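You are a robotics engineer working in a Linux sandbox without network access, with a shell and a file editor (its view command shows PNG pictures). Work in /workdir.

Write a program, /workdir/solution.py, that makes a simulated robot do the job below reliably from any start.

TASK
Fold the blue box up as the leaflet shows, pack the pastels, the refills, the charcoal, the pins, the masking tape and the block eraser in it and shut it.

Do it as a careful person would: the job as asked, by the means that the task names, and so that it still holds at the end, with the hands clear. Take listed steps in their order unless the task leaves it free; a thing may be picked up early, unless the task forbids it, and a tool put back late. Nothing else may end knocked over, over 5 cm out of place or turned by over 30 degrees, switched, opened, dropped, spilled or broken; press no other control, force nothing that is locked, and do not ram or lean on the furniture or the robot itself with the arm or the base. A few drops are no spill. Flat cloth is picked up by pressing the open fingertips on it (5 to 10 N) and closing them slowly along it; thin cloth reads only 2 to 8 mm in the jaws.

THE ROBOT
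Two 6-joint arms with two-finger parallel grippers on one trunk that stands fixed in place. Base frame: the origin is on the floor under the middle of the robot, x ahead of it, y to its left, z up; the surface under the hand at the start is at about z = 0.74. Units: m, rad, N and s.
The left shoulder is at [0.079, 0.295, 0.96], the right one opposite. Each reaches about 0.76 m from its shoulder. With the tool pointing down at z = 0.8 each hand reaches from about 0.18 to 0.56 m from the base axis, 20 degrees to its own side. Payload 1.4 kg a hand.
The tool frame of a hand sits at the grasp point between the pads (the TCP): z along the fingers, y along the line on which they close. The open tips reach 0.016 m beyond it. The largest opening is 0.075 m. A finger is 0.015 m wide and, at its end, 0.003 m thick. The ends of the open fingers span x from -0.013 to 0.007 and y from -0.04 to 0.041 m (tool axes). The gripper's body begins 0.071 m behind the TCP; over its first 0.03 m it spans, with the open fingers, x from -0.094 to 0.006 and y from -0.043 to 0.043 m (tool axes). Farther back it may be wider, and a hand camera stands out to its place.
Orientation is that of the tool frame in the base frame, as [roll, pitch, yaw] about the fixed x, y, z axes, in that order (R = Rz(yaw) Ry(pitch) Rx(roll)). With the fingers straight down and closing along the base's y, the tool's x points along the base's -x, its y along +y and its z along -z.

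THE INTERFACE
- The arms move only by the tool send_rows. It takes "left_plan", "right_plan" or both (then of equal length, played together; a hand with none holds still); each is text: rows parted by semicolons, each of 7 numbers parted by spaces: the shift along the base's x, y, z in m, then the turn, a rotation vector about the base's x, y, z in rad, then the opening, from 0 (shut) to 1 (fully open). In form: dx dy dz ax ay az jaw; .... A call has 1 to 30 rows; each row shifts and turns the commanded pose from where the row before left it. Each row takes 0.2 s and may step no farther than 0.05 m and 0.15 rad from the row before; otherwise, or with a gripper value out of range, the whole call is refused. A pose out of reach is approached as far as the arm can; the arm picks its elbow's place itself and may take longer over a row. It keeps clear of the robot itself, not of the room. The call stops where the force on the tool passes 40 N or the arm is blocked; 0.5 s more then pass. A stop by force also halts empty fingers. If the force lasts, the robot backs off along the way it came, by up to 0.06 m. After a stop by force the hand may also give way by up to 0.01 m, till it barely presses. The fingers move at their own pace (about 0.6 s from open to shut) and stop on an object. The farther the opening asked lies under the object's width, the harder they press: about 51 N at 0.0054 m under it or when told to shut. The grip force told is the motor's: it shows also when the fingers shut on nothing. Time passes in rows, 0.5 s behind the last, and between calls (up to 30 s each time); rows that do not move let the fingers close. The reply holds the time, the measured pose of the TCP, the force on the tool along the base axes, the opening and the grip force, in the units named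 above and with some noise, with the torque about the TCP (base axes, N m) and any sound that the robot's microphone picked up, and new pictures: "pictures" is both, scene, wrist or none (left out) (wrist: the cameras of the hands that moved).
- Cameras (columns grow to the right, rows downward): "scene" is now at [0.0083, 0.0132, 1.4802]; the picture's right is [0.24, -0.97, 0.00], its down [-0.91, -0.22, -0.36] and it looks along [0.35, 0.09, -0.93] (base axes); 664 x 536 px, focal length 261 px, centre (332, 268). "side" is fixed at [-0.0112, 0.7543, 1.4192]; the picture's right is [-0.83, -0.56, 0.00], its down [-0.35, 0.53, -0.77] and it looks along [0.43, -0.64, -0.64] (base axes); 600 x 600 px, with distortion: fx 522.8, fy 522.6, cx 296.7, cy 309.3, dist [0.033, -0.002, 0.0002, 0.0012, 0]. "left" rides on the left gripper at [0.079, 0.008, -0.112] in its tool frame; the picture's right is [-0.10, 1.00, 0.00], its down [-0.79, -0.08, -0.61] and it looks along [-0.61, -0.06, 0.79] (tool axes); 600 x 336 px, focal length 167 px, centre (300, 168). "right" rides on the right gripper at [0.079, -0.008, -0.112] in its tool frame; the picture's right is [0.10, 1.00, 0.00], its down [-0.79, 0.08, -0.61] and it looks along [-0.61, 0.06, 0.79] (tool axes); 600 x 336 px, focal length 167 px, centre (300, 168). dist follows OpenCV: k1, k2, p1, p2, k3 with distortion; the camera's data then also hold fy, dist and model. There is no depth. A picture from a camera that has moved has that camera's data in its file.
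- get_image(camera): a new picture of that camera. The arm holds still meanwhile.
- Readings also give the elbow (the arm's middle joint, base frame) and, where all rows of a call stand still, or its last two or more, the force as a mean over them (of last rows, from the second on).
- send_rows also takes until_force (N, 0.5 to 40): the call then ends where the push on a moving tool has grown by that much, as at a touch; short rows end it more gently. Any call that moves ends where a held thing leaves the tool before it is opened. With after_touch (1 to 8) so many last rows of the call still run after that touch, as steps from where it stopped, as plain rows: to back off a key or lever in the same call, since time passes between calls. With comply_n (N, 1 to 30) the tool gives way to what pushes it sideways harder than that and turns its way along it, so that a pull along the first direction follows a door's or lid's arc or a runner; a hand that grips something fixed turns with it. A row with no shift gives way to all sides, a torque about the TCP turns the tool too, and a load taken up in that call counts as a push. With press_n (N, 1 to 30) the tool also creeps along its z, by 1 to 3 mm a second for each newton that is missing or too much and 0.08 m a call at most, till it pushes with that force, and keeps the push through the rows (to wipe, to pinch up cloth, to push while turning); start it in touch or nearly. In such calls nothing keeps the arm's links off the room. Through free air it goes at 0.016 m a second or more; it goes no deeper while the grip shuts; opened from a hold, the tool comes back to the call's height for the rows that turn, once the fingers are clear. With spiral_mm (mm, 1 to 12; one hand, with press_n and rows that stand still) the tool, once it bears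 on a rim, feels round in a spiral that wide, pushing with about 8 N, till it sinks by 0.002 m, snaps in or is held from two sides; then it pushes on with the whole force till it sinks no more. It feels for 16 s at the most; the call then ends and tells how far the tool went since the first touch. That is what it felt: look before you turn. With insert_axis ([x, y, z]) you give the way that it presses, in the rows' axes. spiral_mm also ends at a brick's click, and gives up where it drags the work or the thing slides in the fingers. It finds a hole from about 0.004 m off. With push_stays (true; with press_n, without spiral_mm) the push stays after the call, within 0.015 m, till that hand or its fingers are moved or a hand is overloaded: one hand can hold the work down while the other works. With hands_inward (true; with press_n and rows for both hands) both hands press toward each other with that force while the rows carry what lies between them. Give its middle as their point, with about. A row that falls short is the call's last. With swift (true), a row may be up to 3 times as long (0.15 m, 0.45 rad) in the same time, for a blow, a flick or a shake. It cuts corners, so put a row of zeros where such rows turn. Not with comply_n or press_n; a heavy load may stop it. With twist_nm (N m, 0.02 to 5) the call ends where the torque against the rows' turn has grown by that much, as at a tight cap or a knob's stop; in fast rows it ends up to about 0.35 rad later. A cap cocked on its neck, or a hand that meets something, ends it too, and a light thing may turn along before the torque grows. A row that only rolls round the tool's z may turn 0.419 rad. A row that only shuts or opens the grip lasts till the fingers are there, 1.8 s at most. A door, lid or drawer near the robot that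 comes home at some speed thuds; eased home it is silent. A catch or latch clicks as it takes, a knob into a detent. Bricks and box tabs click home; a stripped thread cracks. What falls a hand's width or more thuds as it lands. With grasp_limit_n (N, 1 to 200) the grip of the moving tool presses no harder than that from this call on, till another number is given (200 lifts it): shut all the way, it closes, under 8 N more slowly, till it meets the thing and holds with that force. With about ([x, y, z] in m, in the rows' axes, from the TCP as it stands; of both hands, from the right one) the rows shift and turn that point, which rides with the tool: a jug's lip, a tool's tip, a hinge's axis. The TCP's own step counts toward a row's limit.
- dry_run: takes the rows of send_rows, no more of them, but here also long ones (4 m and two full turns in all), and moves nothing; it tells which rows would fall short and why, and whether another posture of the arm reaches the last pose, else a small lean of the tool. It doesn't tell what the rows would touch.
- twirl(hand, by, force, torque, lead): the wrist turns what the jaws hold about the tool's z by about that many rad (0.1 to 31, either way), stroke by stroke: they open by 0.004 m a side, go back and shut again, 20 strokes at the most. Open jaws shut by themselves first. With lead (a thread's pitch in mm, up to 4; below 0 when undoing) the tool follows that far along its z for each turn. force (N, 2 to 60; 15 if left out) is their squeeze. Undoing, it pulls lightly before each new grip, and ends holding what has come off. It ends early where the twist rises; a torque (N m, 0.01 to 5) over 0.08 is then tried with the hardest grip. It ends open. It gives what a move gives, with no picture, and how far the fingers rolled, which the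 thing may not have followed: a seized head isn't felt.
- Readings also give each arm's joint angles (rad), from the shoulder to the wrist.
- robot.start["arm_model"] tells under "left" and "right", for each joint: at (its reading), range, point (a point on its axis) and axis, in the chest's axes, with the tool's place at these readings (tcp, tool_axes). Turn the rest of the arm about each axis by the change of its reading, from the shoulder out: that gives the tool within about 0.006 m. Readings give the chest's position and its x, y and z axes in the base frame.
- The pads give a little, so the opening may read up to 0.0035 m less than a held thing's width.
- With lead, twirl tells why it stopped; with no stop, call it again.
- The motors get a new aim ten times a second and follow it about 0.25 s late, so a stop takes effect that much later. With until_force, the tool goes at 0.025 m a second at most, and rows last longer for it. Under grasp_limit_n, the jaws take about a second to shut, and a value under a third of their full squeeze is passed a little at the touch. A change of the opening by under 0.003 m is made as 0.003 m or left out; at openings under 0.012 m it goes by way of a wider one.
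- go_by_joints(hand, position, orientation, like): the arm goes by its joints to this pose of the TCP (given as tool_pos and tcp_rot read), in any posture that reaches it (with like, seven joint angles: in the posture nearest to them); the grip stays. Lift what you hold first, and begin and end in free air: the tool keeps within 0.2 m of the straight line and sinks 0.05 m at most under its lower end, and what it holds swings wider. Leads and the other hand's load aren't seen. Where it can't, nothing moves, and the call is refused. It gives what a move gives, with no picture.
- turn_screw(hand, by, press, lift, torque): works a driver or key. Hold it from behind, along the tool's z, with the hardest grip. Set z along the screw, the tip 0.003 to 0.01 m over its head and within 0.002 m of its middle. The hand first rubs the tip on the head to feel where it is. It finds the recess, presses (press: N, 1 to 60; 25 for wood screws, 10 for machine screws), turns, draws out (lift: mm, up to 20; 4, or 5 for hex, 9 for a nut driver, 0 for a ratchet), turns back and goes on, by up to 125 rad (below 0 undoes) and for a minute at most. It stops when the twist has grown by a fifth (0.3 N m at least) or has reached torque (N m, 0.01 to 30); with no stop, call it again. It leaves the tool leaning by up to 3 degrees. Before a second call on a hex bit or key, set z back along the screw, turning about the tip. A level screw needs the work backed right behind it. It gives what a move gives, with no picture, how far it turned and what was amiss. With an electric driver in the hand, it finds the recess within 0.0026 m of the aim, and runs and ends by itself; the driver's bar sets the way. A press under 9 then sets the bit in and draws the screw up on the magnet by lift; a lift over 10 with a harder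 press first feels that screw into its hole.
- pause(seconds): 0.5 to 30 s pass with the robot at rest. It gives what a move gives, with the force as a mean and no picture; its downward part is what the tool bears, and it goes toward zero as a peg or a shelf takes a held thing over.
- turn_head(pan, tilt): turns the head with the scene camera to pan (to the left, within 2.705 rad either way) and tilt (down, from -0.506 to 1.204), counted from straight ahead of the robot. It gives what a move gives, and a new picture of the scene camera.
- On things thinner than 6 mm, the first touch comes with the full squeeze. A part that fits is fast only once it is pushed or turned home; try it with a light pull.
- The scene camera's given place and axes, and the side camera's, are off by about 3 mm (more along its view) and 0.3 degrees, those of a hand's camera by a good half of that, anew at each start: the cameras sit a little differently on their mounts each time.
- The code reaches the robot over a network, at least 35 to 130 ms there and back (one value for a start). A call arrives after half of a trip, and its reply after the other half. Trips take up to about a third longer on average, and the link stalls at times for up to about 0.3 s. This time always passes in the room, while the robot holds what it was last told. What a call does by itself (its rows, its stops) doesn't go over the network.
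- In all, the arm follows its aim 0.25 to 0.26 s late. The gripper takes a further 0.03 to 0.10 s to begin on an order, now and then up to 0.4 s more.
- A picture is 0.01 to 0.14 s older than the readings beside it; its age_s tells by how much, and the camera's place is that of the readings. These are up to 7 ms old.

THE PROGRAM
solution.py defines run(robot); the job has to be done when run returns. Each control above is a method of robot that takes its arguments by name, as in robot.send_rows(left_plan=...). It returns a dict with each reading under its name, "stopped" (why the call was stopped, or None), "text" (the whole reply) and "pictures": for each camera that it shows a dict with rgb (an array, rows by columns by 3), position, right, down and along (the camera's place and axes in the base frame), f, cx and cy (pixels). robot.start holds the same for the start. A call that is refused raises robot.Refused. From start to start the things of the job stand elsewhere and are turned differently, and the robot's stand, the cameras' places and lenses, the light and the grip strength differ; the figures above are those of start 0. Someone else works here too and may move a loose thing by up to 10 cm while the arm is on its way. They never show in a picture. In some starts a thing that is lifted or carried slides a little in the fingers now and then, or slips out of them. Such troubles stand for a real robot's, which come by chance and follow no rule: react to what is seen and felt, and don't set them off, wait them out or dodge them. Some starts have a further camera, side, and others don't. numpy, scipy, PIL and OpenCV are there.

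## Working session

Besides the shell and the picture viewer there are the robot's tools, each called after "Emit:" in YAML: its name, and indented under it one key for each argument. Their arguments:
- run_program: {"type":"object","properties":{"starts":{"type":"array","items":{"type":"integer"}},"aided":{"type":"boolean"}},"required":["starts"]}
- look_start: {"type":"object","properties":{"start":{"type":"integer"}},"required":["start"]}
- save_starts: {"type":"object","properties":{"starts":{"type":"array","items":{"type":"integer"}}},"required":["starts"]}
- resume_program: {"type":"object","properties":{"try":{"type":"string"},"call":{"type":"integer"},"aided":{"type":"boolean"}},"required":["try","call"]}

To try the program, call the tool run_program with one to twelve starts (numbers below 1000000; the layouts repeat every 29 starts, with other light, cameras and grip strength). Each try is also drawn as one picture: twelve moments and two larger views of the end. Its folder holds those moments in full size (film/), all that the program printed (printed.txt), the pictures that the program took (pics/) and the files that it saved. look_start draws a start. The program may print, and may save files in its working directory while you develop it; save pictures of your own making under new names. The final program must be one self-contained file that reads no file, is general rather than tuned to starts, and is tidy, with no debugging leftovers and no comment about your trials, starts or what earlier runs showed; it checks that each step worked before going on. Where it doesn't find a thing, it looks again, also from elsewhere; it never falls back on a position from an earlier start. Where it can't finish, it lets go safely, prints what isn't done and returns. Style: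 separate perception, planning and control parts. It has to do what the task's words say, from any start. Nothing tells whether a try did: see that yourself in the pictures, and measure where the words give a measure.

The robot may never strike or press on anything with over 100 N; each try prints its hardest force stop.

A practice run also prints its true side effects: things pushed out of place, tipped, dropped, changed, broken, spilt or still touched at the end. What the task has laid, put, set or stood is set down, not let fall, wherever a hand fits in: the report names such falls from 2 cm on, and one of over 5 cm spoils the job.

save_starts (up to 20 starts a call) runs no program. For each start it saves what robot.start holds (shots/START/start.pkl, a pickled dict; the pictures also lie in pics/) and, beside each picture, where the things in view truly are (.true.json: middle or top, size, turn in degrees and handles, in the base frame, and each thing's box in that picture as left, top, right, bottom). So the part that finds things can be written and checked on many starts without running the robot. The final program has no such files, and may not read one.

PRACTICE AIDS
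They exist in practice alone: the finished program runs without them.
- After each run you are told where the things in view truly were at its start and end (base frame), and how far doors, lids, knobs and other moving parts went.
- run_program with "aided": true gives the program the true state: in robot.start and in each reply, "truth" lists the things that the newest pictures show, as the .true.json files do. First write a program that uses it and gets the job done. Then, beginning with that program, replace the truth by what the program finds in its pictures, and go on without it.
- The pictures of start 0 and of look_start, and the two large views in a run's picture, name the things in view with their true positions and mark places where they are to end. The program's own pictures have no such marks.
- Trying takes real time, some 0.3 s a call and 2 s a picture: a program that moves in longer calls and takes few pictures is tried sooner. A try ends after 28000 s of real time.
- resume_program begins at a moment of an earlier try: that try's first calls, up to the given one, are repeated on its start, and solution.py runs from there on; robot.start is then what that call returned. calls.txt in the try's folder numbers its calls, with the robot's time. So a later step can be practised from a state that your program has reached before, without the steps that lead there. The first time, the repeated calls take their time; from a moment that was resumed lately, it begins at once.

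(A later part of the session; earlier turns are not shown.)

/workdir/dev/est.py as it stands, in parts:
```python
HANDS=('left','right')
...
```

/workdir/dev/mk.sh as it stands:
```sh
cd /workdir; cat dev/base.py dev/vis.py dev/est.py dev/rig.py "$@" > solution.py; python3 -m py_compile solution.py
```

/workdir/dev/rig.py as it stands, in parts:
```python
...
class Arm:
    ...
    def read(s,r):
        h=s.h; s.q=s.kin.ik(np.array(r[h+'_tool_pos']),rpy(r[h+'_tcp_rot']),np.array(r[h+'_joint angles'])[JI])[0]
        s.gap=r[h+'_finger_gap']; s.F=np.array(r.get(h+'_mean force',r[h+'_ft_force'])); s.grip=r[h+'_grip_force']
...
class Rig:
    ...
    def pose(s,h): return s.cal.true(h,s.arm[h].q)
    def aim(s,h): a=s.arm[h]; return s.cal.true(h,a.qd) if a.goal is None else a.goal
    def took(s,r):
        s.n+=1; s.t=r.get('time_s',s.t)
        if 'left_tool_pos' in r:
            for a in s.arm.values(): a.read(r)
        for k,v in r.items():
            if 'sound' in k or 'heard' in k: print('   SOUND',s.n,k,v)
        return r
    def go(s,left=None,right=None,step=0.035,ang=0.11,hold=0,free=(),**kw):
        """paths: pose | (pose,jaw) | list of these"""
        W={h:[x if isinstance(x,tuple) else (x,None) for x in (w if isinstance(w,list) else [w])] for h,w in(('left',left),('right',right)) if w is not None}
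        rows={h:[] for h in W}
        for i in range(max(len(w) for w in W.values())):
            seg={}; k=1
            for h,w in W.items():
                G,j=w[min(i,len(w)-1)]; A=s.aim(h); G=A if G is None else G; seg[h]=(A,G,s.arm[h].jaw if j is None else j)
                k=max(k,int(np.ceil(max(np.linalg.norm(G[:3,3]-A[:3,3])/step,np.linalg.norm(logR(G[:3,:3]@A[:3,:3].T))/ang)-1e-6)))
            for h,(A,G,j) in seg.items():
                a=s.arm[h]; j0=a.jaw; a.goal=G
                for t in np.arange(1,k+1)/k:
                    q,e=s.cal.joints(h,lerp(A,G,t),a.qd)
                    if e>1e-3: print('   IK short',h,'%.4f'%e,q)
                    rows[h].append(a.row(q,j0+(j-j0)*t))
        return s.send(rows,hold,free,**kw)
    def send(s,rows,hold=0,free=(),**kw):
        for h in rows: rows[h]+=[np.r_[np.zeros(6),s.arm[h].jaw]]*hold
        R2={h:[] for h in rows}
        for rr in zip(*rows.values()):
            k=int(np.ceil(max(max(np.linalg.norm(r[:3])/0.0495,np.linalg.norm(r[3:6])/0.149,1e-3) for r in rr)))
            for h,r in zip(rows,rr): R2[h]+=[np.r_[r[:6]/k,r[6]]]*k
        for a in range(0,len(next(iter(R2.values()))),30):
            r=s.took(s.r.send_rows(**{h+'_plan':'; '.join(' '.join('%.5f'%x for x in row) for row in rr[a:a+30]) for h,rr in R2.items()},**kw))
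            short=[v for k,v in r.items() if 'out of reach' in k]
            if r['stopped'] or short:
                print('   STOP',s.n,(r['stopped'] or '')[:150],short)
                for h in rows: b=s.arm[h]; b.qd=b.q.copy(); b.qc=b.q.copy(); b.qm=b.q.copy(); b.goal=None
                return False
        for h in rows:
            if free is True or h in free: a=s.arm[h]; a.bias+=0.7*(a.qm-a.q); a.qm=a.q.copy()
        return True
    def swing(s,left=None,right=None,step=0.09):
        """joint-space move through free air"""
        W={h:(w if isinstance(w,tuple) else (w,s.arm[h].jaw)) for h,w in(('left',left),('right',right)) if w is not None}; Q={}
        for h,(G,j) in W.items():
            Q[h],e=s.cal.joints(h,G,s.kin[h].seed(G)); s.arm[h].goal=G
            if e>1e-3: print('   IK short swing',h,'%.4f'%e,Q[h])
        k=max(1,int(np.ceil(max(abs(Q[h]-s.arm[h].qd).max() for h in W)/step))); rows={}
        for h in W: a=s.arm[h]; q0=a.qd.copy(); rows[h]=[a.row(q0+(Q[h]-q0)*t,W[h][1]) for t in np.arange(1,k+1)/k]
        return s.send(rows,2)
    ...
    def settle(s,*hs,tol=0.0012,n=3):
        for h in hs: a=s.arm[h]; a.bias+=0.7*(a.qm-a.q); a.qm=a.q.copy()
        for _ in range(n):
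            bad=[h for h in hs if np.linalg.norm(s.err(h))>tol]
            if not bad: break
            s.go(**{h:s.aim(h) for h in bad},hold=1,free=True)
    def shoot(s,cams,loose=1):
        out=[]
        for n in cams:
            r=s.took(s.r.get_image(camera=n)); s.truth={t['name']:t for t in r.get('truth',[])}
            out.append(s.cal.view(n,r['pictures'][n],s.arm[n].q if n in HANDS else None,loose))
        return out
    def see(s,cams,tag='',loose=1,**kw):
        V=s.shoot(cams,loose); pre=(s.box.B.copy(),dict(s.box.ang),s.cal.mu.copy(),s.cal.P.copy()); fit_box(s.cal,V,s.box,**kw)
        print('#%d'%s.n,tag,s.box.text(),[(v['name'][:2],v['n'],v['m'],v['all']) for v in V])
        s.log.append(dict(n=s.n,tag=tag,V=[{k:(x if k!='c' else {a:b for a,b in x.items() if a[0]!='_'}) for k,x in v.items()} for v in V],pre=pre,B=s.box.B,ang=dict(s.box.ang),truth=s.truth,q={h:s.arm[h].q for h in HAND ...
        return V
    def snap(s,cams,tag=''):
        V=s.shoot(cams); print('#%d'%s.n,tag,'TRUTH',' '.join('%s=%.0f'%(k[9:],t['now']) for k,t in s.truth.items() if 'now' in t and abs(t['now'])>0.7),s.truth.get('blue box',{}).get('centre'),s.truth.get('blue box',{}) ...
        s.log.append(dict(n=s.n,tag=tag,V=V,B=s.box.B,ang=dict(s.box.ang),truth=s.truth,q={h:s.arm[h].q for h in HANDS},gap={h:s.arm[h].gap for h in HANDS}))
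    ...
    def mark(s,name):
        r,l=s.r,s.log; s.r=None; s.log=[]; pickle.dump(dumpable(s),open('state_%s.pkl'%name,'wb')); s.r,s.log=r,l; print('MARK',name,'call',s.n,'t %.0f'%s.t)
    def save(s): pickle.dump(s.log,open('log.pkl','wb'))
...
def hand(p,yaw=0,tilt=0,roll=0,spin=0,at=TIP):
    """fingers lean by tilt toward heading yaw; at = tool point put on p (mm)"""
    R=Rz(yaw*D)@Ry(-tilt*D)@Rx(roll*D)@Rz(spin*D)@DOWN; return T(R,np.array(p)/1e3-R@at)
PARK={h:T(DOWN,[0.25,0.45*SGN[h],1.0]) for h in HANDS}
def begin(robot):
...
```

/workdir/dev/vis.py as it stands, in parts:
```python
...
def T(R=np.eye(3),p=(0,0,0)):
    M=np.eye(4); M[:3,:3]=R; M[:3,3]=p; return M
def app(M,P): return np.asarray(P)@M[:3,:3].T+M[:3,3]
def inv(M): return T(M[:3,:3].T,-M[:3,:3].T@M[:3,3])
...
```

View /workdir/tmp/a.png

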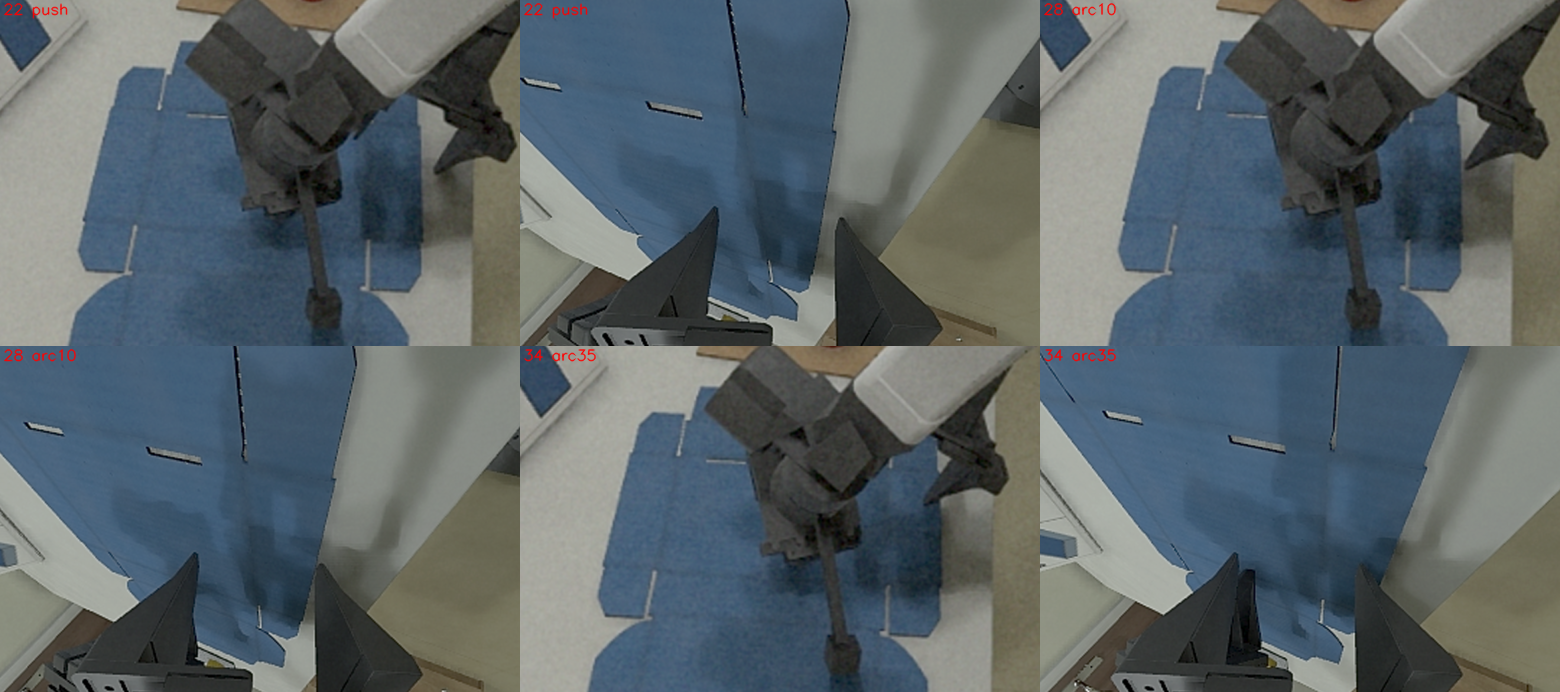

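View /workdir/start0/pics/000_side.png

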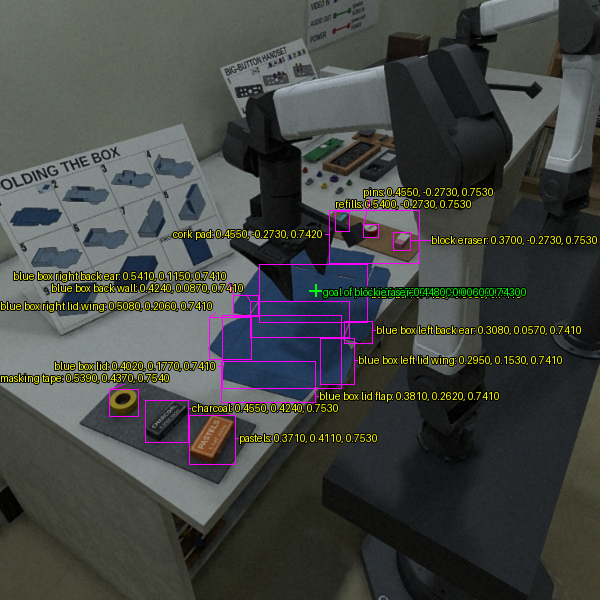

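```bash
cd /workdir; cat >> dev/rig.py <<'EOF'
def dbg(g,tag,hs,cams=('side',),pt=None):
    V=g.shoot(cams); Bi=inv(g.box.B); tr=g.truth; o='#%d %s'%(g.n,tag)
    for h in hs:
        a=g.arm[h]; P=Bi@g.pose(h); o+=' |%s '%h[0]+' '.join('%.0f,%.0f,%.1f'%tuple(app(P,[-.0015,s*a.gap/2,.0165])*1e3) for s in((1,-1) if a.gap>0.002 else (0,)))+' F%.0f,%.0f,%.0f'%tuple(Bi[:3,:3]@a.F)+' g%.1f/%.0f'%(a.gap*1e3,a.grip)
    b=tr.get('blue box')
    if b: o+=' |box %.0f,%.0f,%.0f y%.0f t%.0f'%(*np.array(b['centre'])*1e3,b['yaw'],b.get('tilt',0))
    print(o,' '.join('%s=%.0f'%(k[9:].replace(' ','_'),t['now']) for k,t in tr.items() if 'now' in t and abs(t['now'])>0.7))
    g.log.append(dict(n=g.n,tag=tag,V=V,B=g.box.B,ang=dict(g.box.ang),truth=tr,q={h:g.arm[h].q for h in HANDS},gap={h:g.arm[h].gap for h in HANDS}))
EOF
cat > dev/e6.py <<'EOF'
def run(robot):
    g=begin(robot)
    try:
        B=g.box.B
        def P(ui,uo,zo,sink=4,zi=2.8):
            gap=np.hypot(uo-ui,zo-zi); roll=np.arctan2(zo-zi,ui-uo)/D
            return (B@hand([ui,-10,zi-sink],90,12,roll,at=np.array([0.006,-gap/2e3,0.0165])),gap/75)
        g.swing(left=PARK['left']); g.go(right=P(-80,-152,0,-25)); g.go(right=P(-80,-152,0,-6),hold=2); g.settle('right'); g.see(['right'],'up',move=1e-4,reaches=(4,2))
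        g.go(right=P(-80,-152,0.5),step=0.005,hold=1); dbg(g,'down',['right'],['side','right'])
        g.go(right=P(-82,-139,0.5),hold=3); dbg(g,'pinch',['right'],['side','right'])
        for a in(8,16,25,35,45,55):
            g.go(right=P(-83,-96.4-41*np.cos(a*D),0.5+45*np.sin(a*D)),ang=0.05,hold=1); dbg(g,'arc%d'%a,['right'],['side','right'])
        for ui,uo,zo in((-86,-112,25),(-90,-103,10),(-93,-96,3)):
            g.go(right=P(ui,uo,zo,2),ang=0.05,hold=1); dbg(g,'close',['right'],['side','right'])
        g.go(right=P(-70,-140,3,-10),hold=3); dbg(g,'open',['right'],['side','right'])
        g.took(robot.pause(seconds=20)); dbg(g,'wait',['right'],['side','right'])
    finally: g.save()
EOF
bash dev/mk.sh dev/e6.py
```

```text
(no output)
```

Emit:
run_program:
  starts: [14]
  aided: true

```text
start 14: the program ran to its end; ended at 69 s after 56 calls; force stops 2, the hardest at 47 N; side effects: none; picture: runs/008_start14/film.png
truly, at the start (base frame, m): blue box middle [0.481, 0.011, 0.741], turned 3.0 degrees; pastels middle [0.65, 0.409, 0.753], turned 94.0 degrees; blue box inside top [0.481, 0.013, 0.743], turned 3.0 degrees; refills middle [0.379, -0.25, 0.753], turned -91.0 degrees; charcoal middle [0.565, 0.409, 0.753], turned 84.0 degrees; pins middle [0.464, -0.258, 0.753], turned -101.0 degrees; masking tape middle [0.48, 0.41, 0.754], turned 93.0 degrees; block eraser middle [0.549, -0.266, 0.753], turned -92.0 degrees; blue box left front ear middle [0.367, -0.096, 0.741], turned to -0.0 degrees (shut 90.0, open 0.0); blue box left side middle [0.361, 0.004, 0.741], turned to 0.0 degrees (shut 90.0, open 0.0); blue box wall top middle [0.488, -0.114, 0.741], turned to -0.0 degrees (shut 90.0, open 0.0); blue box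 front wall middle [0.487, -0.087, 0.741], turned to -0.0 degrees (shut 90.0, open 0.0); blue box inner wall middle [0.49, -0.14, 0.741], turned to 0.0 degrees (shut 90.0, open 0.0); cork pad middle [0.464, -0.258, 0.742], turned -95.0 degrees; blue box left back ear middle [0.356, 0.101, 0.741], turned to 0.0 degrees (shut 90.0, open 0.0); blue box back wall middle [0.476, 0.108, 0.741], turned to -0.0 degrees (shut 90.0, open 0.0)
truly, at the end (base frame, m): blue box middle [0.536, 0.06, 0.741], turned 2.0 degrees; pastels middle [0.653, 0.419, 0.753], turned 95.0 degrees; blue box inside top [0.536, 0.061, 0.743], turned 2.0 degrees; charcoal middle [0.568, 0.417, 0.753], turned 86.0 degrees; masking tape middle [0.483, 0.414, 0.754], turned 95.0 degrees; block eraser middle [0.549, -0.266, 0.753], turned -92.0 degrees; blue box left front ear middle [0.419, -0.044, 0.742], turned to 0.5 degrees (shut 90.0, open 0.0); blue box left side middle [0.415, 0.056, 0.742], turned to 0.3 degrees (shut 90.0, open 0.0); blue box left back ear middle [0.413, 0.153, 0.742], turned to 0.6 degrees (shut 90.0, open 0.0); blue box front wall middle [0.539, -0.038, 0.742], turned to 0.4 degrees (shut 90.0, open 0.0); blue box wall top middle [0.539, -0.065, 0.742], turned to 0.0 degrees (shut 90.0, open 0.0); blue box inner wall middle [0.54, -0.091, 0.742], turned to -0.0 degrees (shut 90.0, open 0.0); blue box back wall middle [0.533, 0.157, 0.742], turned to 0.0 degrees (shut 90.0, open 0.0); blue box left lid wing middle [0.42, 0.249, 0.742], turned to 0.2 degrees (shut 90.0, open 0.0); cork pad middle [0.464, -0.258, 0.742], turned -95.0 degrees; blue box right front ear middle [0.659, -0.037, 0.742], turned to 0.4 degrees (shut 90.0, open 0.0)
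truly, parts that move: blue box left front ear turns from 90 (shut) to 0 (open) degrees: -0 at the start, -0 to 0.6 on the way, 0.5 at the end; blue box left side turns from 90 (shut) to 0 (open) degrees: 0 at the start, 0 to 1.1 on the way, 0.3 at the end; blue box wall top turns from 90 (shut) to 0 (open) degrees: -0 at the start, -0 to -0 on the way, 0 at the end; blue box front wall turns from 90 (shut) to 0 (open) degrees: -0 at the start, -0 to 0.8 on the way, 0.4 at the end; blue box inner wall turns from 90 (shut) to 0 (open) degrees: 0 at the start, 0 to 0 on the way, -0 at the end; blue box left back ear turns from 90 (shut) to 0 (open) degrees: 0 at the start, 0 to 0.6 on the way, 0.6 at the end; blue box back wall turns from 90 (shut) to 0 (open) degrees: -0 at the start, -0 to 0.5 on the way, 0 at the end; blue box lid flap turns from 90 (shut) to 0 (open) degrees: 0 at the start, 0 to 0 on the way, 0 at the end
arc8 |r -140,-4,9.1 -86,-3,4.4 F-6,-3,8 g54.3/0 |box 484,12,741 y3 t0 
#29 arc16 |r -139,-5,15.7 -86,-3,4.9 F-6,-3,8 g54.3/0 |box 484,12,741 y3 t0 
#32 arc25 |r -138,-6,23.2 -86,-3,5.7 F-6,-5,7 g54.3/0 |box 484,12,741 y3 t0 
#35 arc35 |r -134,-7,31.2 -86,-2,6.5 F-7,-5,8 g54.3/0 |box 484,12,741 y3 t0 
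   IK short right 0.0221 [ 0.6581  1.4968  0.2884  1.5359  1.0871 -1.0773]
   IK short right 0.0950 [ 0.6507  1.4193  0.4349  1.5359  1.0711 -1.1065]
   STOP 36 stopped in row 3 (right hand): the force on the tool passed its limit at 47 N (the readings are from after the stop); the commanded pose is now the me []
#38 arc45 |r -79,34,39.2 -33,36,22.6 F-16,-4,15 g48.9/0 |box 530,49,741 y2 t0 left_side=1 front_wall=1
   IK short right 0.0039 [ 0.6464  1.3751  0.4172  1.4328  1.0445 -0.9444]
   IK short right 0.0375 [ 0.6432  1.3739  0.4349  1.4663  1.0373 -0.9786]
   IK short right 0.0494 [ 0.6397  1.3828  0.4349  1.4537  1.0297 -1.0116]
   IK short right 0.0614 [ 0.6367  1.3914  0.4349  1.4471  1.0241 -1.0445]
   IK short right 0.0733 [ 0.6342  1.3996  0.4349  1.443   1.0202 -1.0773]
   IK short right 0.0853 [ 0.6321  1.4075  0.4349  1.4401  1.0179 -1.1097]
   IK short right 0.0973 [ 0.6304  1.4153  0.4349  1.438   1.0171 -1.1417]
   IK short right 0.1093 [ 0.6291  1.4227  0.4349  1.4363  1.0179 -1.1733]
   IK short right 0.1212 [ 0.6282  1.43    0.4349  1.4349  1.02   -1.2042]
#41 arc55 |r -67,36,27.5 -20,45,11.6 F-4,-5,26 g50.2/0 |box 535,57,741 y2 t0 left_side=1
   IK short right 0.1093 [ 0.6329  1.4333  0.4349  1.4403  1.0348 -1.1745]
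#44 close |r -44,46,31.3 -12,55,24.2 F0,-6,35 g34.6/0 |box 536,59,741 y2 t0 left_side=1
   IK short right 0.1011 [ 0.6379  1.4319  0.4349  1.4533  1.0487 -1.1485]
   IK short right 0.0931 [ 0.6433  1.4303  0.4349  1.4744  1.064  -1.1227]
   IK short right 0.0851 [ 0.6493  1.4284  0.4349  1.5143  1.081  -1.097 ]
   IK short right 0.0412 [ 0.6532  1.6788  0.0349  1.5359  1.0914 -1.0726]
   IK short right 0.0146 [ 0.6614  1.4481  0.3989  1.5359  1.115  -1.049 ]
   STOP 45 stopped in row 2 (right hand): the force on the tool passed its limit at 42 N (the readings are from after the stop); the commanded pose is now the me []
#47 close |r -60,36,0.9 -33,42,-8.9 F-20,-17,3 g30.2/0 |box 535,60,741 y2 t0 left_side=1
#50 close |r -89,-1,7.6 -87,-1,7.5 F6,5,-2 g2.2/0 |box 535,60,741 y2 t0 
#53 open |r -134,-1,19.3 -64,-0,21.1 F5,4,-2 g69.7/0 |box 536,60,741 y2 t0 
#56 wait |r -133,-1,20.2 -64,0,22.1 F3,3,-2 g69.7/0 |box 536,60,741 y2 t0
```

```bash
cd /workdir; sed -n 5,8p runs/008_start14/printed.txt | cut -c1-200; python3 dev/view.py 008 3 520 right down pinch arc8 arc16 arc25 arc35
```

```text
#17 up box 483.9 14.2 3.5  [('ri', 147, 148, 237)]
#20 down |r -152,-2,1.7 -80,-3,3.8 F-7,-6,11 g71.8/0 |box 481,11,741 y3 t0 
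#23 pinch |r -142,-4,2.4 -84,-4,4.0 F-7,-3,10 g57.5/4 |box 483,11,741 y3 t0 left_side=1
#26 arc8 |r -140,-4,9.1 -86,-3,4.4 F-6,-3,8 g54.3/0 |box 484,12,741 y3 t0 
/workdir/runs/008_start14 6
```

View /workdir/tmp/a.png

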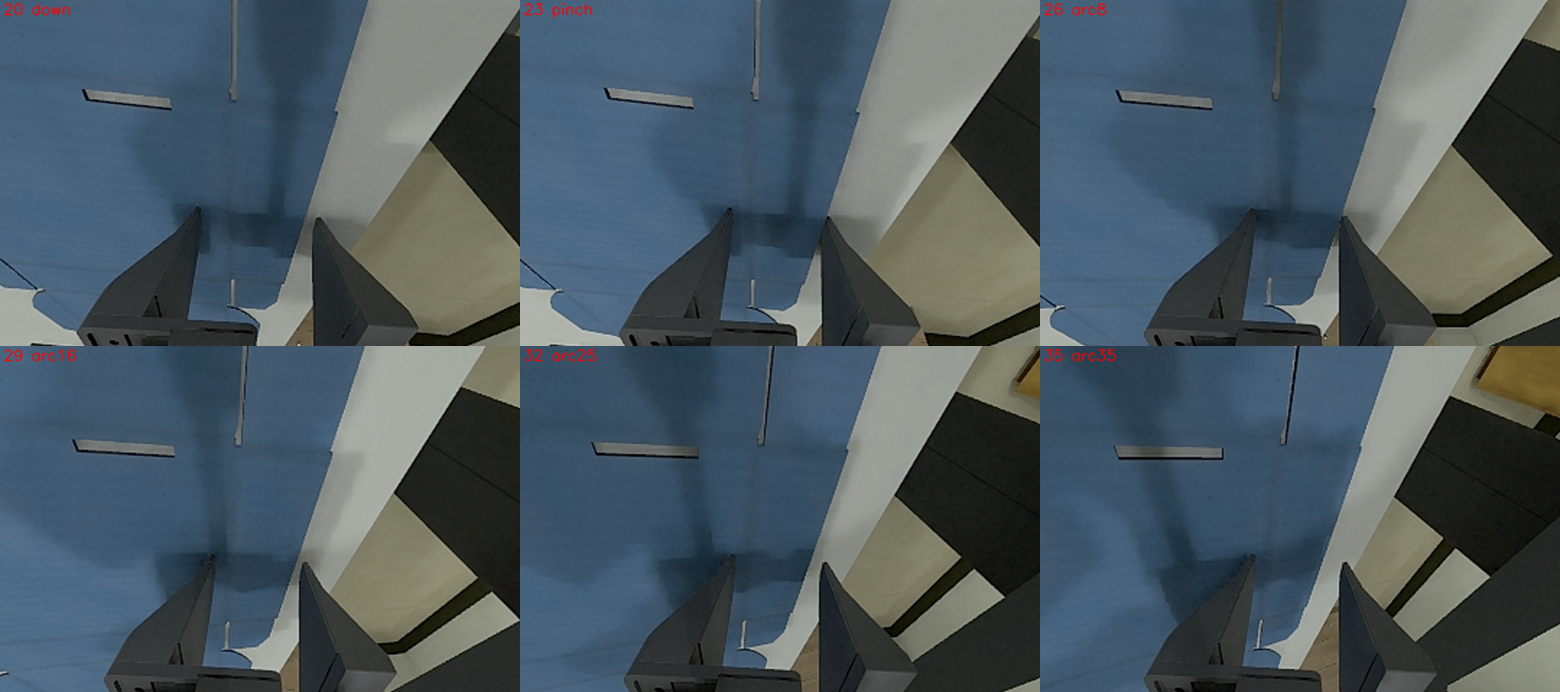

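```bash
cd /workdir; python3 - <<'EOF'
s=open('dev/rig.py').read()
s=s.replace("if e>1e-3: print('   IK short',h,'%.4f'%e,q)","if e>1e-3: raise RuntimeError('IK short %s %.4f %s'%(h,e,q))")
s=s.replace("if e>1e-3: print('   IK short swing',h,'%.4f'%e,Q[h])","if e>1e-3: raise RuntimeError('IK short swing %s %.4f %s'%(h,e,Q[h]))")
s=s.replace("(r['stopped'] or '')[:150]","(r['stopped'] or '')[:90]")
open('dev/rig.py','w').write(s)
EOF
cat > dev/e7.py <<'EOF'
def run(robot):
    g=begin(robot)
    try:
        g.swing(left=PARK['left'])
        def P(ui,uo,zo,sink=4,zi=2.8,jaw=None):
            gap=np.hypot(uo-ui,zo-zi); roll=np.arctan2(zo-zi,ui-uo)/D
            return (g.box.B@hand([ui,-20,zi-sink],90,tilt,roll,at=np.array([0.006,-gap/2e3,0.0165])),gap/75 if jaw is None else jaw)
        for tilt,sink,lim in((0,9,None),(0,9,7),(15,9,7),(0,12,12)):
            print('--',tilt,sink,lim)
            g.go(right=P(-78,-152,0,-25),grasp_limit_n=200); g.go(right=P(-78,-152,0,-8),hold=2); g.see(['right'],'up',move=0.01,reaches=(12,4,2),learn=False); g.go(right=P(-78,-152,0,-6),hold=1); g.settle('right')
            g.go(right=P(-78,-152,-0.5,sink),step=0.005,hold=1); dbg(g,'down',['right'],['right'])
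            if lim is None:
                g.go(right=[P(-79,-147,-.5,sink),P(-80,-143,-.5,sink),P(-81,-140,-.5,sink),P(-82,-137,1,sink),P(-83,-135,4,sink),P(-84,-133,7,sink)],ang=0.1); dbg(g,'lift',['right'],['right'])
            else:
                g.go(right=[P(-80,-143,-.5,sink,jaw=0)],hold=2,grasp_limit_n=lim); dbg(g,'pinch',['right'],['right'])
                for z in (2,5,9,14): g.go(right=[P(-80,-143,z,sink,jaw=0)],ang=0.03); dbg(g,'lift%d'%z,['right'],['right'])
            G=g.aim('right'); g.go(right=(T(p=[0,0,0.02])@G,g.arm['right'].gap/0.075+0.1),grasp_limit_n=200)
    finally: g.save()
EOF
bash dev/mk.sh dev/e7.py
```

```text
(no output)
```

Emit:
run_program:
  starts: [14]
  aided: true

```text
start 14: the program ran to its end; ended at 81 s after 80 calls; force stops 0; side effects: none; picture: runs/009_start14/film.png
truly, at the start (base frame, m): blue box middle [0.481, 0.011, 0.741], turned 3.0 degrees; pastels middle [0.65, 0.409, 0.753], turned 94.0 degrees; blue box inside top [0.481, 0.013, 0.743], turned 3.0 degrees; refills middle [0.379, -0.25, 0.753], turned -91.0 degrees; charcoal middle [0.565, 0.409, 0.753], turned 84.0 degrees; pins middle [0.464, -0.258, 0.753], turned -101.0 degrees; masking tape middle [0.48, 0.41, 0.754], turned 93.0 degrees; block eraser middle [0.549, -0.266, 0.753], turned -92.0 degrees; blue box left front ear middle [0.367, -0.096, 0.741], turned to -0.0 degrees (shut 90.0, open 0.0); blue box left side middle [0.361, 0.004, 0.741], turned to 0.0 degrees (shut 90.0, open 0.0); blue box wall top middle [0.488, -0.114, 0.741], turned to -0.0 degrees (shut 90.0, open 0.0); blue box front wall middle [0.487, -0.087, 0.741], turned to -0.0 degrees (shut 90.0, open 0.0); blue box inner wall middle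 [0.49, -0.14, 0.741], turned to 0.0 degrees (shut 90.0, open 0.0); cork pad middle [0.464, -0.258, 0.742], turned -95.0 degrees; blue box left back ear middle [0.356, 0.101, 0.741], turned to 0.0 degrees (shut 90.0, open 0.0); blue box back wall middle [0.476, 0.108, 0.741], turned to -0.0 degrees (shut 90.0, open 0.0)
truly, at the end (base frame, m): blue box middle [0.477, 0.01, 0.741], turned 3.0 degrees; pastels middle [0.65, 0.409, 0.753], turned 94.0 degrees; blue box inside top [0.477, 0.012, 0.743], turned 3.0 degrees; refills middle [0.379, -0.25, 0.753], turned -91.0 degrees; charcoal middle [0.565, 0.409, 0.753], turned 84.0 degrees; pins middle [0.464, -0.258, 0.753], turned -101.0 degrees; masking tape middle [0.48, 0.41, 0.754], turned 93.0 degrees; block eraser middle [0.549, -0.266, 0.753], turned -92.0 degrees; blue box left side middle [0.357, 0.004, 0.742], turned to 1.5 degrees (shut 90.0, open 0.0); blue box left front ear middle [0.362, -0.096, 0.742], turned to 0.4 degrees (shut 90.0, open 0.0); blue box left back ear middle [0.352, 0.101, 0.742], turned to 0.3 degrees (shut 90.0, open 0.0); blue box front wall middle [0.481, -0.088, 0.742], turned to 0.1 degrees (shut 90.0, open 0.0); blue box back wall middle [0.472, 0.107, 0.742], turned to 0.0 degrees (shut 90.0, open 0.0); blue box wall top middle [0.483, -0.115, 0.742], turned to -0.0 degrees (shut 90.0, open 0.0); blue box inner wall middle [0.484, -0.141, 0.742], turned to -0.0 degrees (shut 90.0, open 0.0); blue box left lid wing middle [0.358, 0.197, 0.742], turned to 0.1 degrees (shut 90.0, open 0.0)
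truly, parts that move: blue box left front ear turns from 90 (shut) to 0 (open) degrees: -0 at the start, -0 to 0.4 on the way, 0.4 at the end; blue box left side turns from 90 (shut) to 0 (open) degrees: 0 at the start, 0 to 17.1 on the way, 1.5 at the end; blue box wall top turns from 90 (shut) to 0 (open) degrees: -0 at the start, -0 to -0 on the way, -0 at the end; blue box front wall turns from 90 (shut) to 0 (open) degrees: -0 at the start, -0 to 0.3 on the way, 0.1 at the end; blue box inner wall turns from 90 (shut) to 0 (open) degrees: 0 at the start, 0 to 0 on the way, -0 at the end; blue box left back ear turns from 90 (shut) to 0 (open) degrees: 0 at the start, 0 to 0.3 on the way, 0.3 at the end; blue box back wall turns from 90 (shut) to 0 (open) degrees: -0 at the start, -0 to 0.1 on the way, 0 at the end; blue box lid flap turns from 90 (shut) to 0 (open) degrees: 0 at the start, 0 to 0 on the way, 0 at the end
#4 blank 0.92 box 483.5 14.5 3.5  [('sc', 347, 347, 349)]
#7 cal box 483.5 14.5 3.5  [('le', 261, 261, 314), ('ri', 258, 259, 316)]
#10 cal box 483.5 14.5 3.5  [('le', 213, 213, 277), ('ri', 243, 245, 320)]
#13 cal box 483.5 14.5 3.5  [('le', 179, 179, 197), ('ri', 175, 175, 189)]
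-- 0 9 None
#17 up box 482.1 14.0 3.4  [('ri', 155, 156, 241)]
#23 down |r -153,-15,-0.8 -78,-15,2.4 F2,3,20 g74.8/0 |box 481,11,741 y3 t0 
#25 lift |r -141,-15,7.8 -90,-15,2.3 F-6,-0,14 g50.8/7 |box 483,11,741 y3 t0 left_side=10
-- 0 9 7
#29 up box 484.5 15.1 3.6  [('ri', 157, 158, 244)]
#32 down |r -153,-14,-0.8 -79,-14,2.2 F1,2,21 g73.7/0 |box 484,11,741 y3 t0 
#34 pinch |r -150,-15,-0.6 -83,-15,1.9 F-6,-2,19 g66.7/5 |box 482,11,741 y3 t0 
#36 lift2 |r -145,-14,2.0 -86,-15,2.0 F-6,0,15 g59.4/8 |box 482,11,741 y3 t0 left_side=2
#38 lift5 |r -144,-14,4.3 -85,-15,1.9 F-7,-1,15 g59.1/8 |box 482,11,741 y3 t0 left_side=5
#40 lift9 |r -144,-14,8.7 -85,-14,2.4 F-7,-1,14 g59.1/7 |box 482,11,741 y3 t0 left_side=10
#42 lift14 |r -143,-14,13.2 -85,-14,2.7 F-6,-1,13 g58.9/5 |box 482,11,741 y3 t0 left_side=15
-- 15 9 7
#46 up box 483.8 14.7 3.3  [('ri', 151, 152, 239)]
#49 down |r -153,-13,0.5 -81,-14,2.8 F-4,-4,24 g72.6/0 |box 483,10,741 y3 t0 
#51 pinch |r -148,-15,0.6 -81,-16,2.7 F-6,-3,23 g67.0/6 |box 481,10,741 y3 t0 
#53 lift2 |r -146,-14,2.7 -82,-15,2.7 F-7,-2,20 g64.0/8 |box 481,10,741 y3 t0 left_side=2
#55 lift5 |r -145,-14,5.4 -82,-15,2.8 F-8,-3,20 g63.7/7 |box 481,10,741 y3 t0 left_side=5
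#57 lift9 |r -145,-14,9.8 -82,-15,3.1 F-6,-3,18 g63.7/5 |box 481,10,741 y3 t0 left_side=10
#59 lift14 |r -130,-15,11.5 -86,-13,4.2 F-3,-2,14 g45.1/0 |box 480,10,741 y3 t0 
-- 0 12 12
#63 up box 478.9 15.1 3.2  [('ri', 156, 157, 246)]
#69 down |r -151,-13,-1.3 -78,-13,2.0 F-1,0,24 g74.0/0 |box 479,10,741 y3 t0 
#71 pinch |r -145,-14,-0.8 -83,-14,1.6 F-6,1,22 g61.6/12 |box 476,10,741 y3 t0 
#73 lift2 |r -145,-13,1.2 -84,-14,1.3 F-8,0,20 g61.3/11 |box 476,10,741 y3 t0 left_side=3
#75 lift5 |r -145,-13,3.9 -84,-14,1.5 F-7,0,19 g61.0/9 |box 476,10,741 y3 t0 left_side=6
#77 lift9 |r -144,-13,8.1 -83,-13,1.8 F-6,0,18 g60.8/8 |box 476,10,741 y3 t0 left_side=11
#79 lift14 |r -143,-13,12.9 -85,-13,2.0 F-6,-0,16 g58.3/10 |box 476,10,741 y3 t0 left_side=17
```

```bash
cd /workdir; cat > dev/e8.py <<'EOF'
def run(robot):
    g=begin(robot)
    try:
        B=g.box.B; CO=np.array([0.006,0,0.0165])
        H=lambda z:(B@hand([0,55,z],-70,35,at=CO),0)
        F=lambda u,z,roll=-15:(B@hand([u,-25,z],90,0,roll,at=np.array([0,0.0375,0.0165])),1)
        C=lambda u,z,roll=-15:(B@hand([u,-25,z],90,0,roll,at=np.array([0,-0.003,0.0165])),0)
        g.go(left=H(30),right=F(-149,30)); g.go(left=H(10),right=F(-149,8),hold=2); g.settle(*HANDS); g.see(['left','right'],'up',move=1e-4,reaches=(4,2))
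        g.go(left=H(-4),right=F(-149,-0.5),step=0.005,hold=1); dbg(g,'down',HANDS,['right'])
        g.go(right=F(-129,0),step=0.005,hold=1); dbg(g,'push',['right'],['right'])
        for a in(10,20,35,50):
            r=33
            g.go(right=F(-96.4-r*np.cos(a*D),1+r*np.sin(a*D)*1.2),step=0.004); dbg(g,'arc%d'%a,['right'],['right'])
        g.go(right=F(-150,12),step=0.01); dbg(g,'rel50',['right'],['right'])
        g.go(right=[F(-160,40),C(-160,40),C(-155,6)],hold=1)
        arc=lambda a,r=32:C(-96.4-r*np.cos(a*D)-1.4*np.sin(a*D),1.4+r*np.sin(a*D)-1.4*np.cos(a*D))
        for top in(70,90,120,150,170):
            g.go(right=[C(-135,7),C(-125,12)]+[arc(a) for a in range(40,top+1,10)],step=0.01,hold=1); dbg(g,'fold%d'%top,['right'],['right'])
            g.go(right=[arc(a) for a in range(top,39,-20)]+[C(-135,10),C(-155,7)],step=0.02); dbg(g,'rel%d'%top,['right'],['right'])
            if top in(90,170): g.took(robot.pause(seconds=25)); dbg(g,'wait',['right'],['right'])
    finally: g.save()
EOF
bash dev/mk.sh dev/e8.py
```

```text
(no output)
```

Emit:
run_program:
  starts: [14]
  aided: true

```text
start 14: the program ran to its end; ended at 112 s after 59 calls; force stops 0; side effects: postbox is still touched; picture: runs/010_start14/film.png
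truly, at the start (base frame, m): blue box middle [0.481, 0.011, 0.741], turned 3.0 degrees; pastels middle [0.65, 0.409, 0.753], turned 94.0 degrees; blue box inside top [0.481, 0.013, 0.743], turned 3.0 degrees; refills middle [0.379, -0.25, 0.753], turned -91.0 degrees; charcoal middle [0.565, 0.409, 0.753], turned 84.0 degrees; pins middle [0.464, -0.258, 0.753], turned -101.0 degrees; masking tape middle [0.48, 0.41, 0.754], turned 93.0 degrees; block eraser middle [0.549, -0.266, 0.753], turned -92.0 degrees; blue box left front ear middle [0.367, -0.096, 0.741], turned to -0.0 degrees (shut 90.0, open 0.0); blue box left side middle [0.361, 0.004, 0.741], turned to 0.0 degrees (shut 90.0, open 0.0); blue box wall top middle [0.488, -0.114, 0.741], turned to -0.0 degrees (shut 90.0, open 0.0); blue box front wall middle [0.487, -0.087, 0.741], turned to -0.0 degrees (shut 90.0, open 0.0); blue box inner wall middle [0.49, -0.14, 0.741], turned to 0.0 degrees (shut 90.0, open 0.0); cork pad middle [0.464, -0.258, 0.742], turned -95.0 degrees; blue box left back ear middle [0.356, 0.101, 0.741], turned to 0.0 degrees (shut 90.0, open 0.0); blue box back wall middle [0.476, 0.108, 0.741], turned to -0.0 degrees (shut 90.0, open 0.0)
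truly, at the end (base frame, m): blue box middle [0.488, 0.005, 0.741], turned 4.0 degrees; pastels middle [0.65, 0.409, 0.753], turned 94.0 degrees; blue box inside top [0.487, 0.007, 0.743], turned 4.0 degrees; refills middle [0.379, -0.25, 0.753], turned -91.0 degrees; charcoal middle [0.565, 0.409, 0.753], turned 84.0 degrees; pins middle [0.464, -0.258, 0.753], turned -101.0 degrees; masking tape middle [0.48, 0.41, 0.754], turned 93.0 degrees; block eraser middle [0.549, -0.266, 0.753], turned -92.0 degrees; blue box back wall middle [0.481, 0.103, 0.741], turned to 0.0 degrees (shut 90.0, open 0.0); blue box left side middle [0.368, -0.002, 0.742], turned to 0.0 degrees (shut 90.0, open 0.0); blue box left front ear middle [0.374, -0.102, 0.742], turned to -0.0 degrees (shut 90.0, open 0.0); blue box left back ear middle [0.362, 0.095, 0.742], turned to 0.1 degrees (shut 90.0, open 0.0); blue box right back ear middle [0.601, 0.11, 0.742], turned to 0.1 degrees (shut 90.0, open 0.0); blue box lid middle [0.475, 0.195, 0.742], turned to -0.0 degrees (shut 90.0, open 0.0); blue box front wall middle [0.494, -0.092, 0.741], turned to -0.0 degrees (shut 90.0, open 0.0); blue box right side middle [0.607, 0.013, 0.742], turned to 0.1 degrees (shut 90.0, open 0.0)
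truly, parts that move: blue box left front ear turns from 90 (shut) to 0 (open) degrees: -0 at the start, -0 to -0 on the way, -0 at the end; blue box left side turns from 90 (shut) to 0 (open) degrees: 0 at the start, 0 to 0.8 on the way, 0 at the end; blue box wall top turns from 90 (shut) to 0 (open) degrees: -0 at the start, -0 to -0 on the way, -0 at the end; blue box front wall turns from 90 (shut) to 0 (open) degrees: -0 at the start, -0 to -0 on the way, -0 at the end; blue box inner wall turns from 90 (shut) to 0 (open) degrees: 0 at the start, 0 to 0 on the way, 0 at the end; blue box left back ear turns from 90 (shut) to 0 (open) degrees: 0 at the start, 0 to 0.1 on the way, 0.1 at the end; blue box back wall turns from 90 (shut) to 0 (open) degrees: -0 at the start, -0 to 0.1 on the way, 0 at the end; blue box lid flap turns from 90 (shut) to 0 (open) degrees: 0 at the start, 0 to 0 on the way, 0 at the end
4.5 3.5  [('sc', 346, 346, 348)]
#7 cal box 483.3 14.5 3.5  [('le', 252, 252, 307), ('ri', 259, 261, 317)]
#10 cal box 483.3 14.5 3.5  [('le', 211, 211, 275), ('ri', 242, 245, 320)]
#13 cal box 483.3 14.5 3.5  [('le', 173, 173, 197), ('ri', 176, 176, 190)]
#20 up box 483.3 14.5 3.5  [('le', 172, 175, 223), ('ri', 139, 140, 265)]
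#22 down |l 3,46,6.0 F-3,4,13 g0.0/41 |r -150,-23,1.3 -77,-23,20.5 F1,-0,8 g74.8/0 |box 483,9,741 y3 t0 
#24 push |r -146,-26,1.3 -73,-26,15.6 F-9,-2,7 g75.1/0 |box 483,9,741 y3 t0 
#26 arc10 |r -134,-26,8.7 -61,-26,26.6 F4,5,-3 g75.1/0 |box 486,7,741 y4 t0 left_side=1
#28 arc20 |r -131,-25,14.0 -58,-25,32.8 F-1,-0,-3 g75.1/0 |box 486,7,741 y4 t0 left_side=1
#30 arc35 |r -127,-25,19.1 -55,-24,38.2 F-0,-0,-4 g75.1/0 |box 486,7,741 y4 t0 left_side=1
   STOP 31  ['row 1 (row 1: the arm would meet the other arm; short by 0.003 m and 0.0 rad)']
#32 arc50 |r -127,-25,19.2 -55,-24,38.3 F0,1,-5 g75.1/0 |box 487,7,741 y4 t0 left_side=1
#34 rel50 |r -150,-24,13.7 -77,-24,32.7 F5,5,-2 g75.1/0 |box 487,7,741 y4 t0 left_side=1
#37 fold70 |r -113,-24,33.4 F-5,-5,2 g0.0/42 |box 487,6,741 y4 t0 left_side=1
#39 rel70 |r -157,-24,10.7 F4,5,-2 g0.0/42 |box 487,6,741 y4 t0 left_side=1
#41 fold90 |r -101,-24,35.8 F-5,-4,2 g0.0/42 |box 487,6,741 y4 t0 left_side=1
#43 rel90 |r -159,-25,9.7 F3,4,-3 g0.0/42 |box 487,6,741 y4 t0 left_side=1
#45 wait |r -158,-24,10.4 F2,2,-2 g0.0/42 |box 487,6,741 y4 t0 left_side=1
   STOP 46  ['row 13 (row 13: the arm would meet the other arm; short by 0.006 m and 0.0 rad)']
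#47 fold120 |r -92,-24,34.5 F-4,-4,2 g0.0/42 |box 487,6,741 y4 t0 left_side=1
   STOP 48  ['row 1 (row 1: the arm would meet the other arm; short by 0.012 m and 0.035 rad)']
#49 rel120 |r -92,-24,34.3 F-4,-4,1 g0.0/42 |box 487,6,741 y4 t0 left_side=1
   STOP 50  ['row 18 (row 18: the arm would meet the other arm; short by 0.008 m and 0.017 rad)']
#51 fold150 |r -90,-26,29.4 F-6,-4,2 g0.0/42 |box 487,5,741 y4 t0 
   STOP 52  ['row 1 (row 1: the arm would meet the other arm; short by 0.014 m and 0.017 rad)']
#53 rel150 |r -90,-26,29.2 F-5,-4,2 g0.0/42 |box 487,5,741 y4 t0 
   STOP 54  ['row 17 (row 17: the arm would meet the other arm; short by 0.004 m and 0.0 rad)']
#55 fold170 |r -91,-25,28.4 F-6,-5,2 g0.0/42 |box 487,5,741 y4 t0 
   STOP 56  ['row 1 (row 1: the arm would meet the other arm; short by 0.018 m and 0.035 rad)']
#57 rel170 |r -90,-25,28.4 F-5,-5,2 g0.0/42 |box 487,5,741 y4 t0 
#59 wait |r -90,-25,28.0 F-3,-2,1 g0.0/42 |box 488,5,741 y4 t0
```

```bash
cd /workdir; cat > dev/e9.py <<'EOF'
def run(robot):
    g=begin(robot)
    try:
        B=g.box.B; CO=np.array([0.006,0,0.0165])
        H=lambda z,u=20:(B@hand([u,60,z],-60,38,at=CO),0)
        g.swing(right=PARK['right']); g.go(left=[H(30),H(8)],hold=1); g.go(left=H(-3),step=0.005); g.go(left=H(-3,-65),step=0.012); g.go(left=H(25,-65),hold=1); dbg(g,'drag',['left'],['left'])
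        g.box.B=B@T(p=[-0.075,0,0]); g.see(['left','scene'],'drag',move=0.01,reaches=(25,15,8,4,2),learn=False); B=g.box.B
        C=lambda u,z,roll=-20:(B@hand([u,-35,z],90,20,roll,at=np.array([0,-0.003,0.0165])),0)
        g.go(left=[H(10),H(-3)],step=0.01,hold=1); g.swing(right=C(-165,40)); g.go(right=[C(-165,-12),C(-140,-12),C(-130,-5)],step=0.01); dbg(g,'under',HANDS,['right']); g.mark('under')
        arc=lambda a,r=33:C(-96.4-r*np.cos(a*D)-1.4*np.sin(a*D),1.4+r*np.sin(a*D)-1.4*np.cos(a*D))
        for top in(30,45,60,90,120,150,170):
            g.go(right=[arc(a) for a in range(0,top+1,15)]+[arc(top)],step=0.01,hold=1); dbg(g,'fold%d'%top,['right'],['right'])
            g.go(right=[arc(a) for a in range(top,-1,-15)]+[C(-135,-6)],step=0.02); dbg(g,'rel%d'%top,['right'],['right'])
            if top in(90,170): g.took(robot.pause(seconds=25)); dbg(g,'wait',['right'],['right'])
    finally: g.save()
EOF
bash dev/mk.sh dev/e9.py
```

```text
(no output)
```

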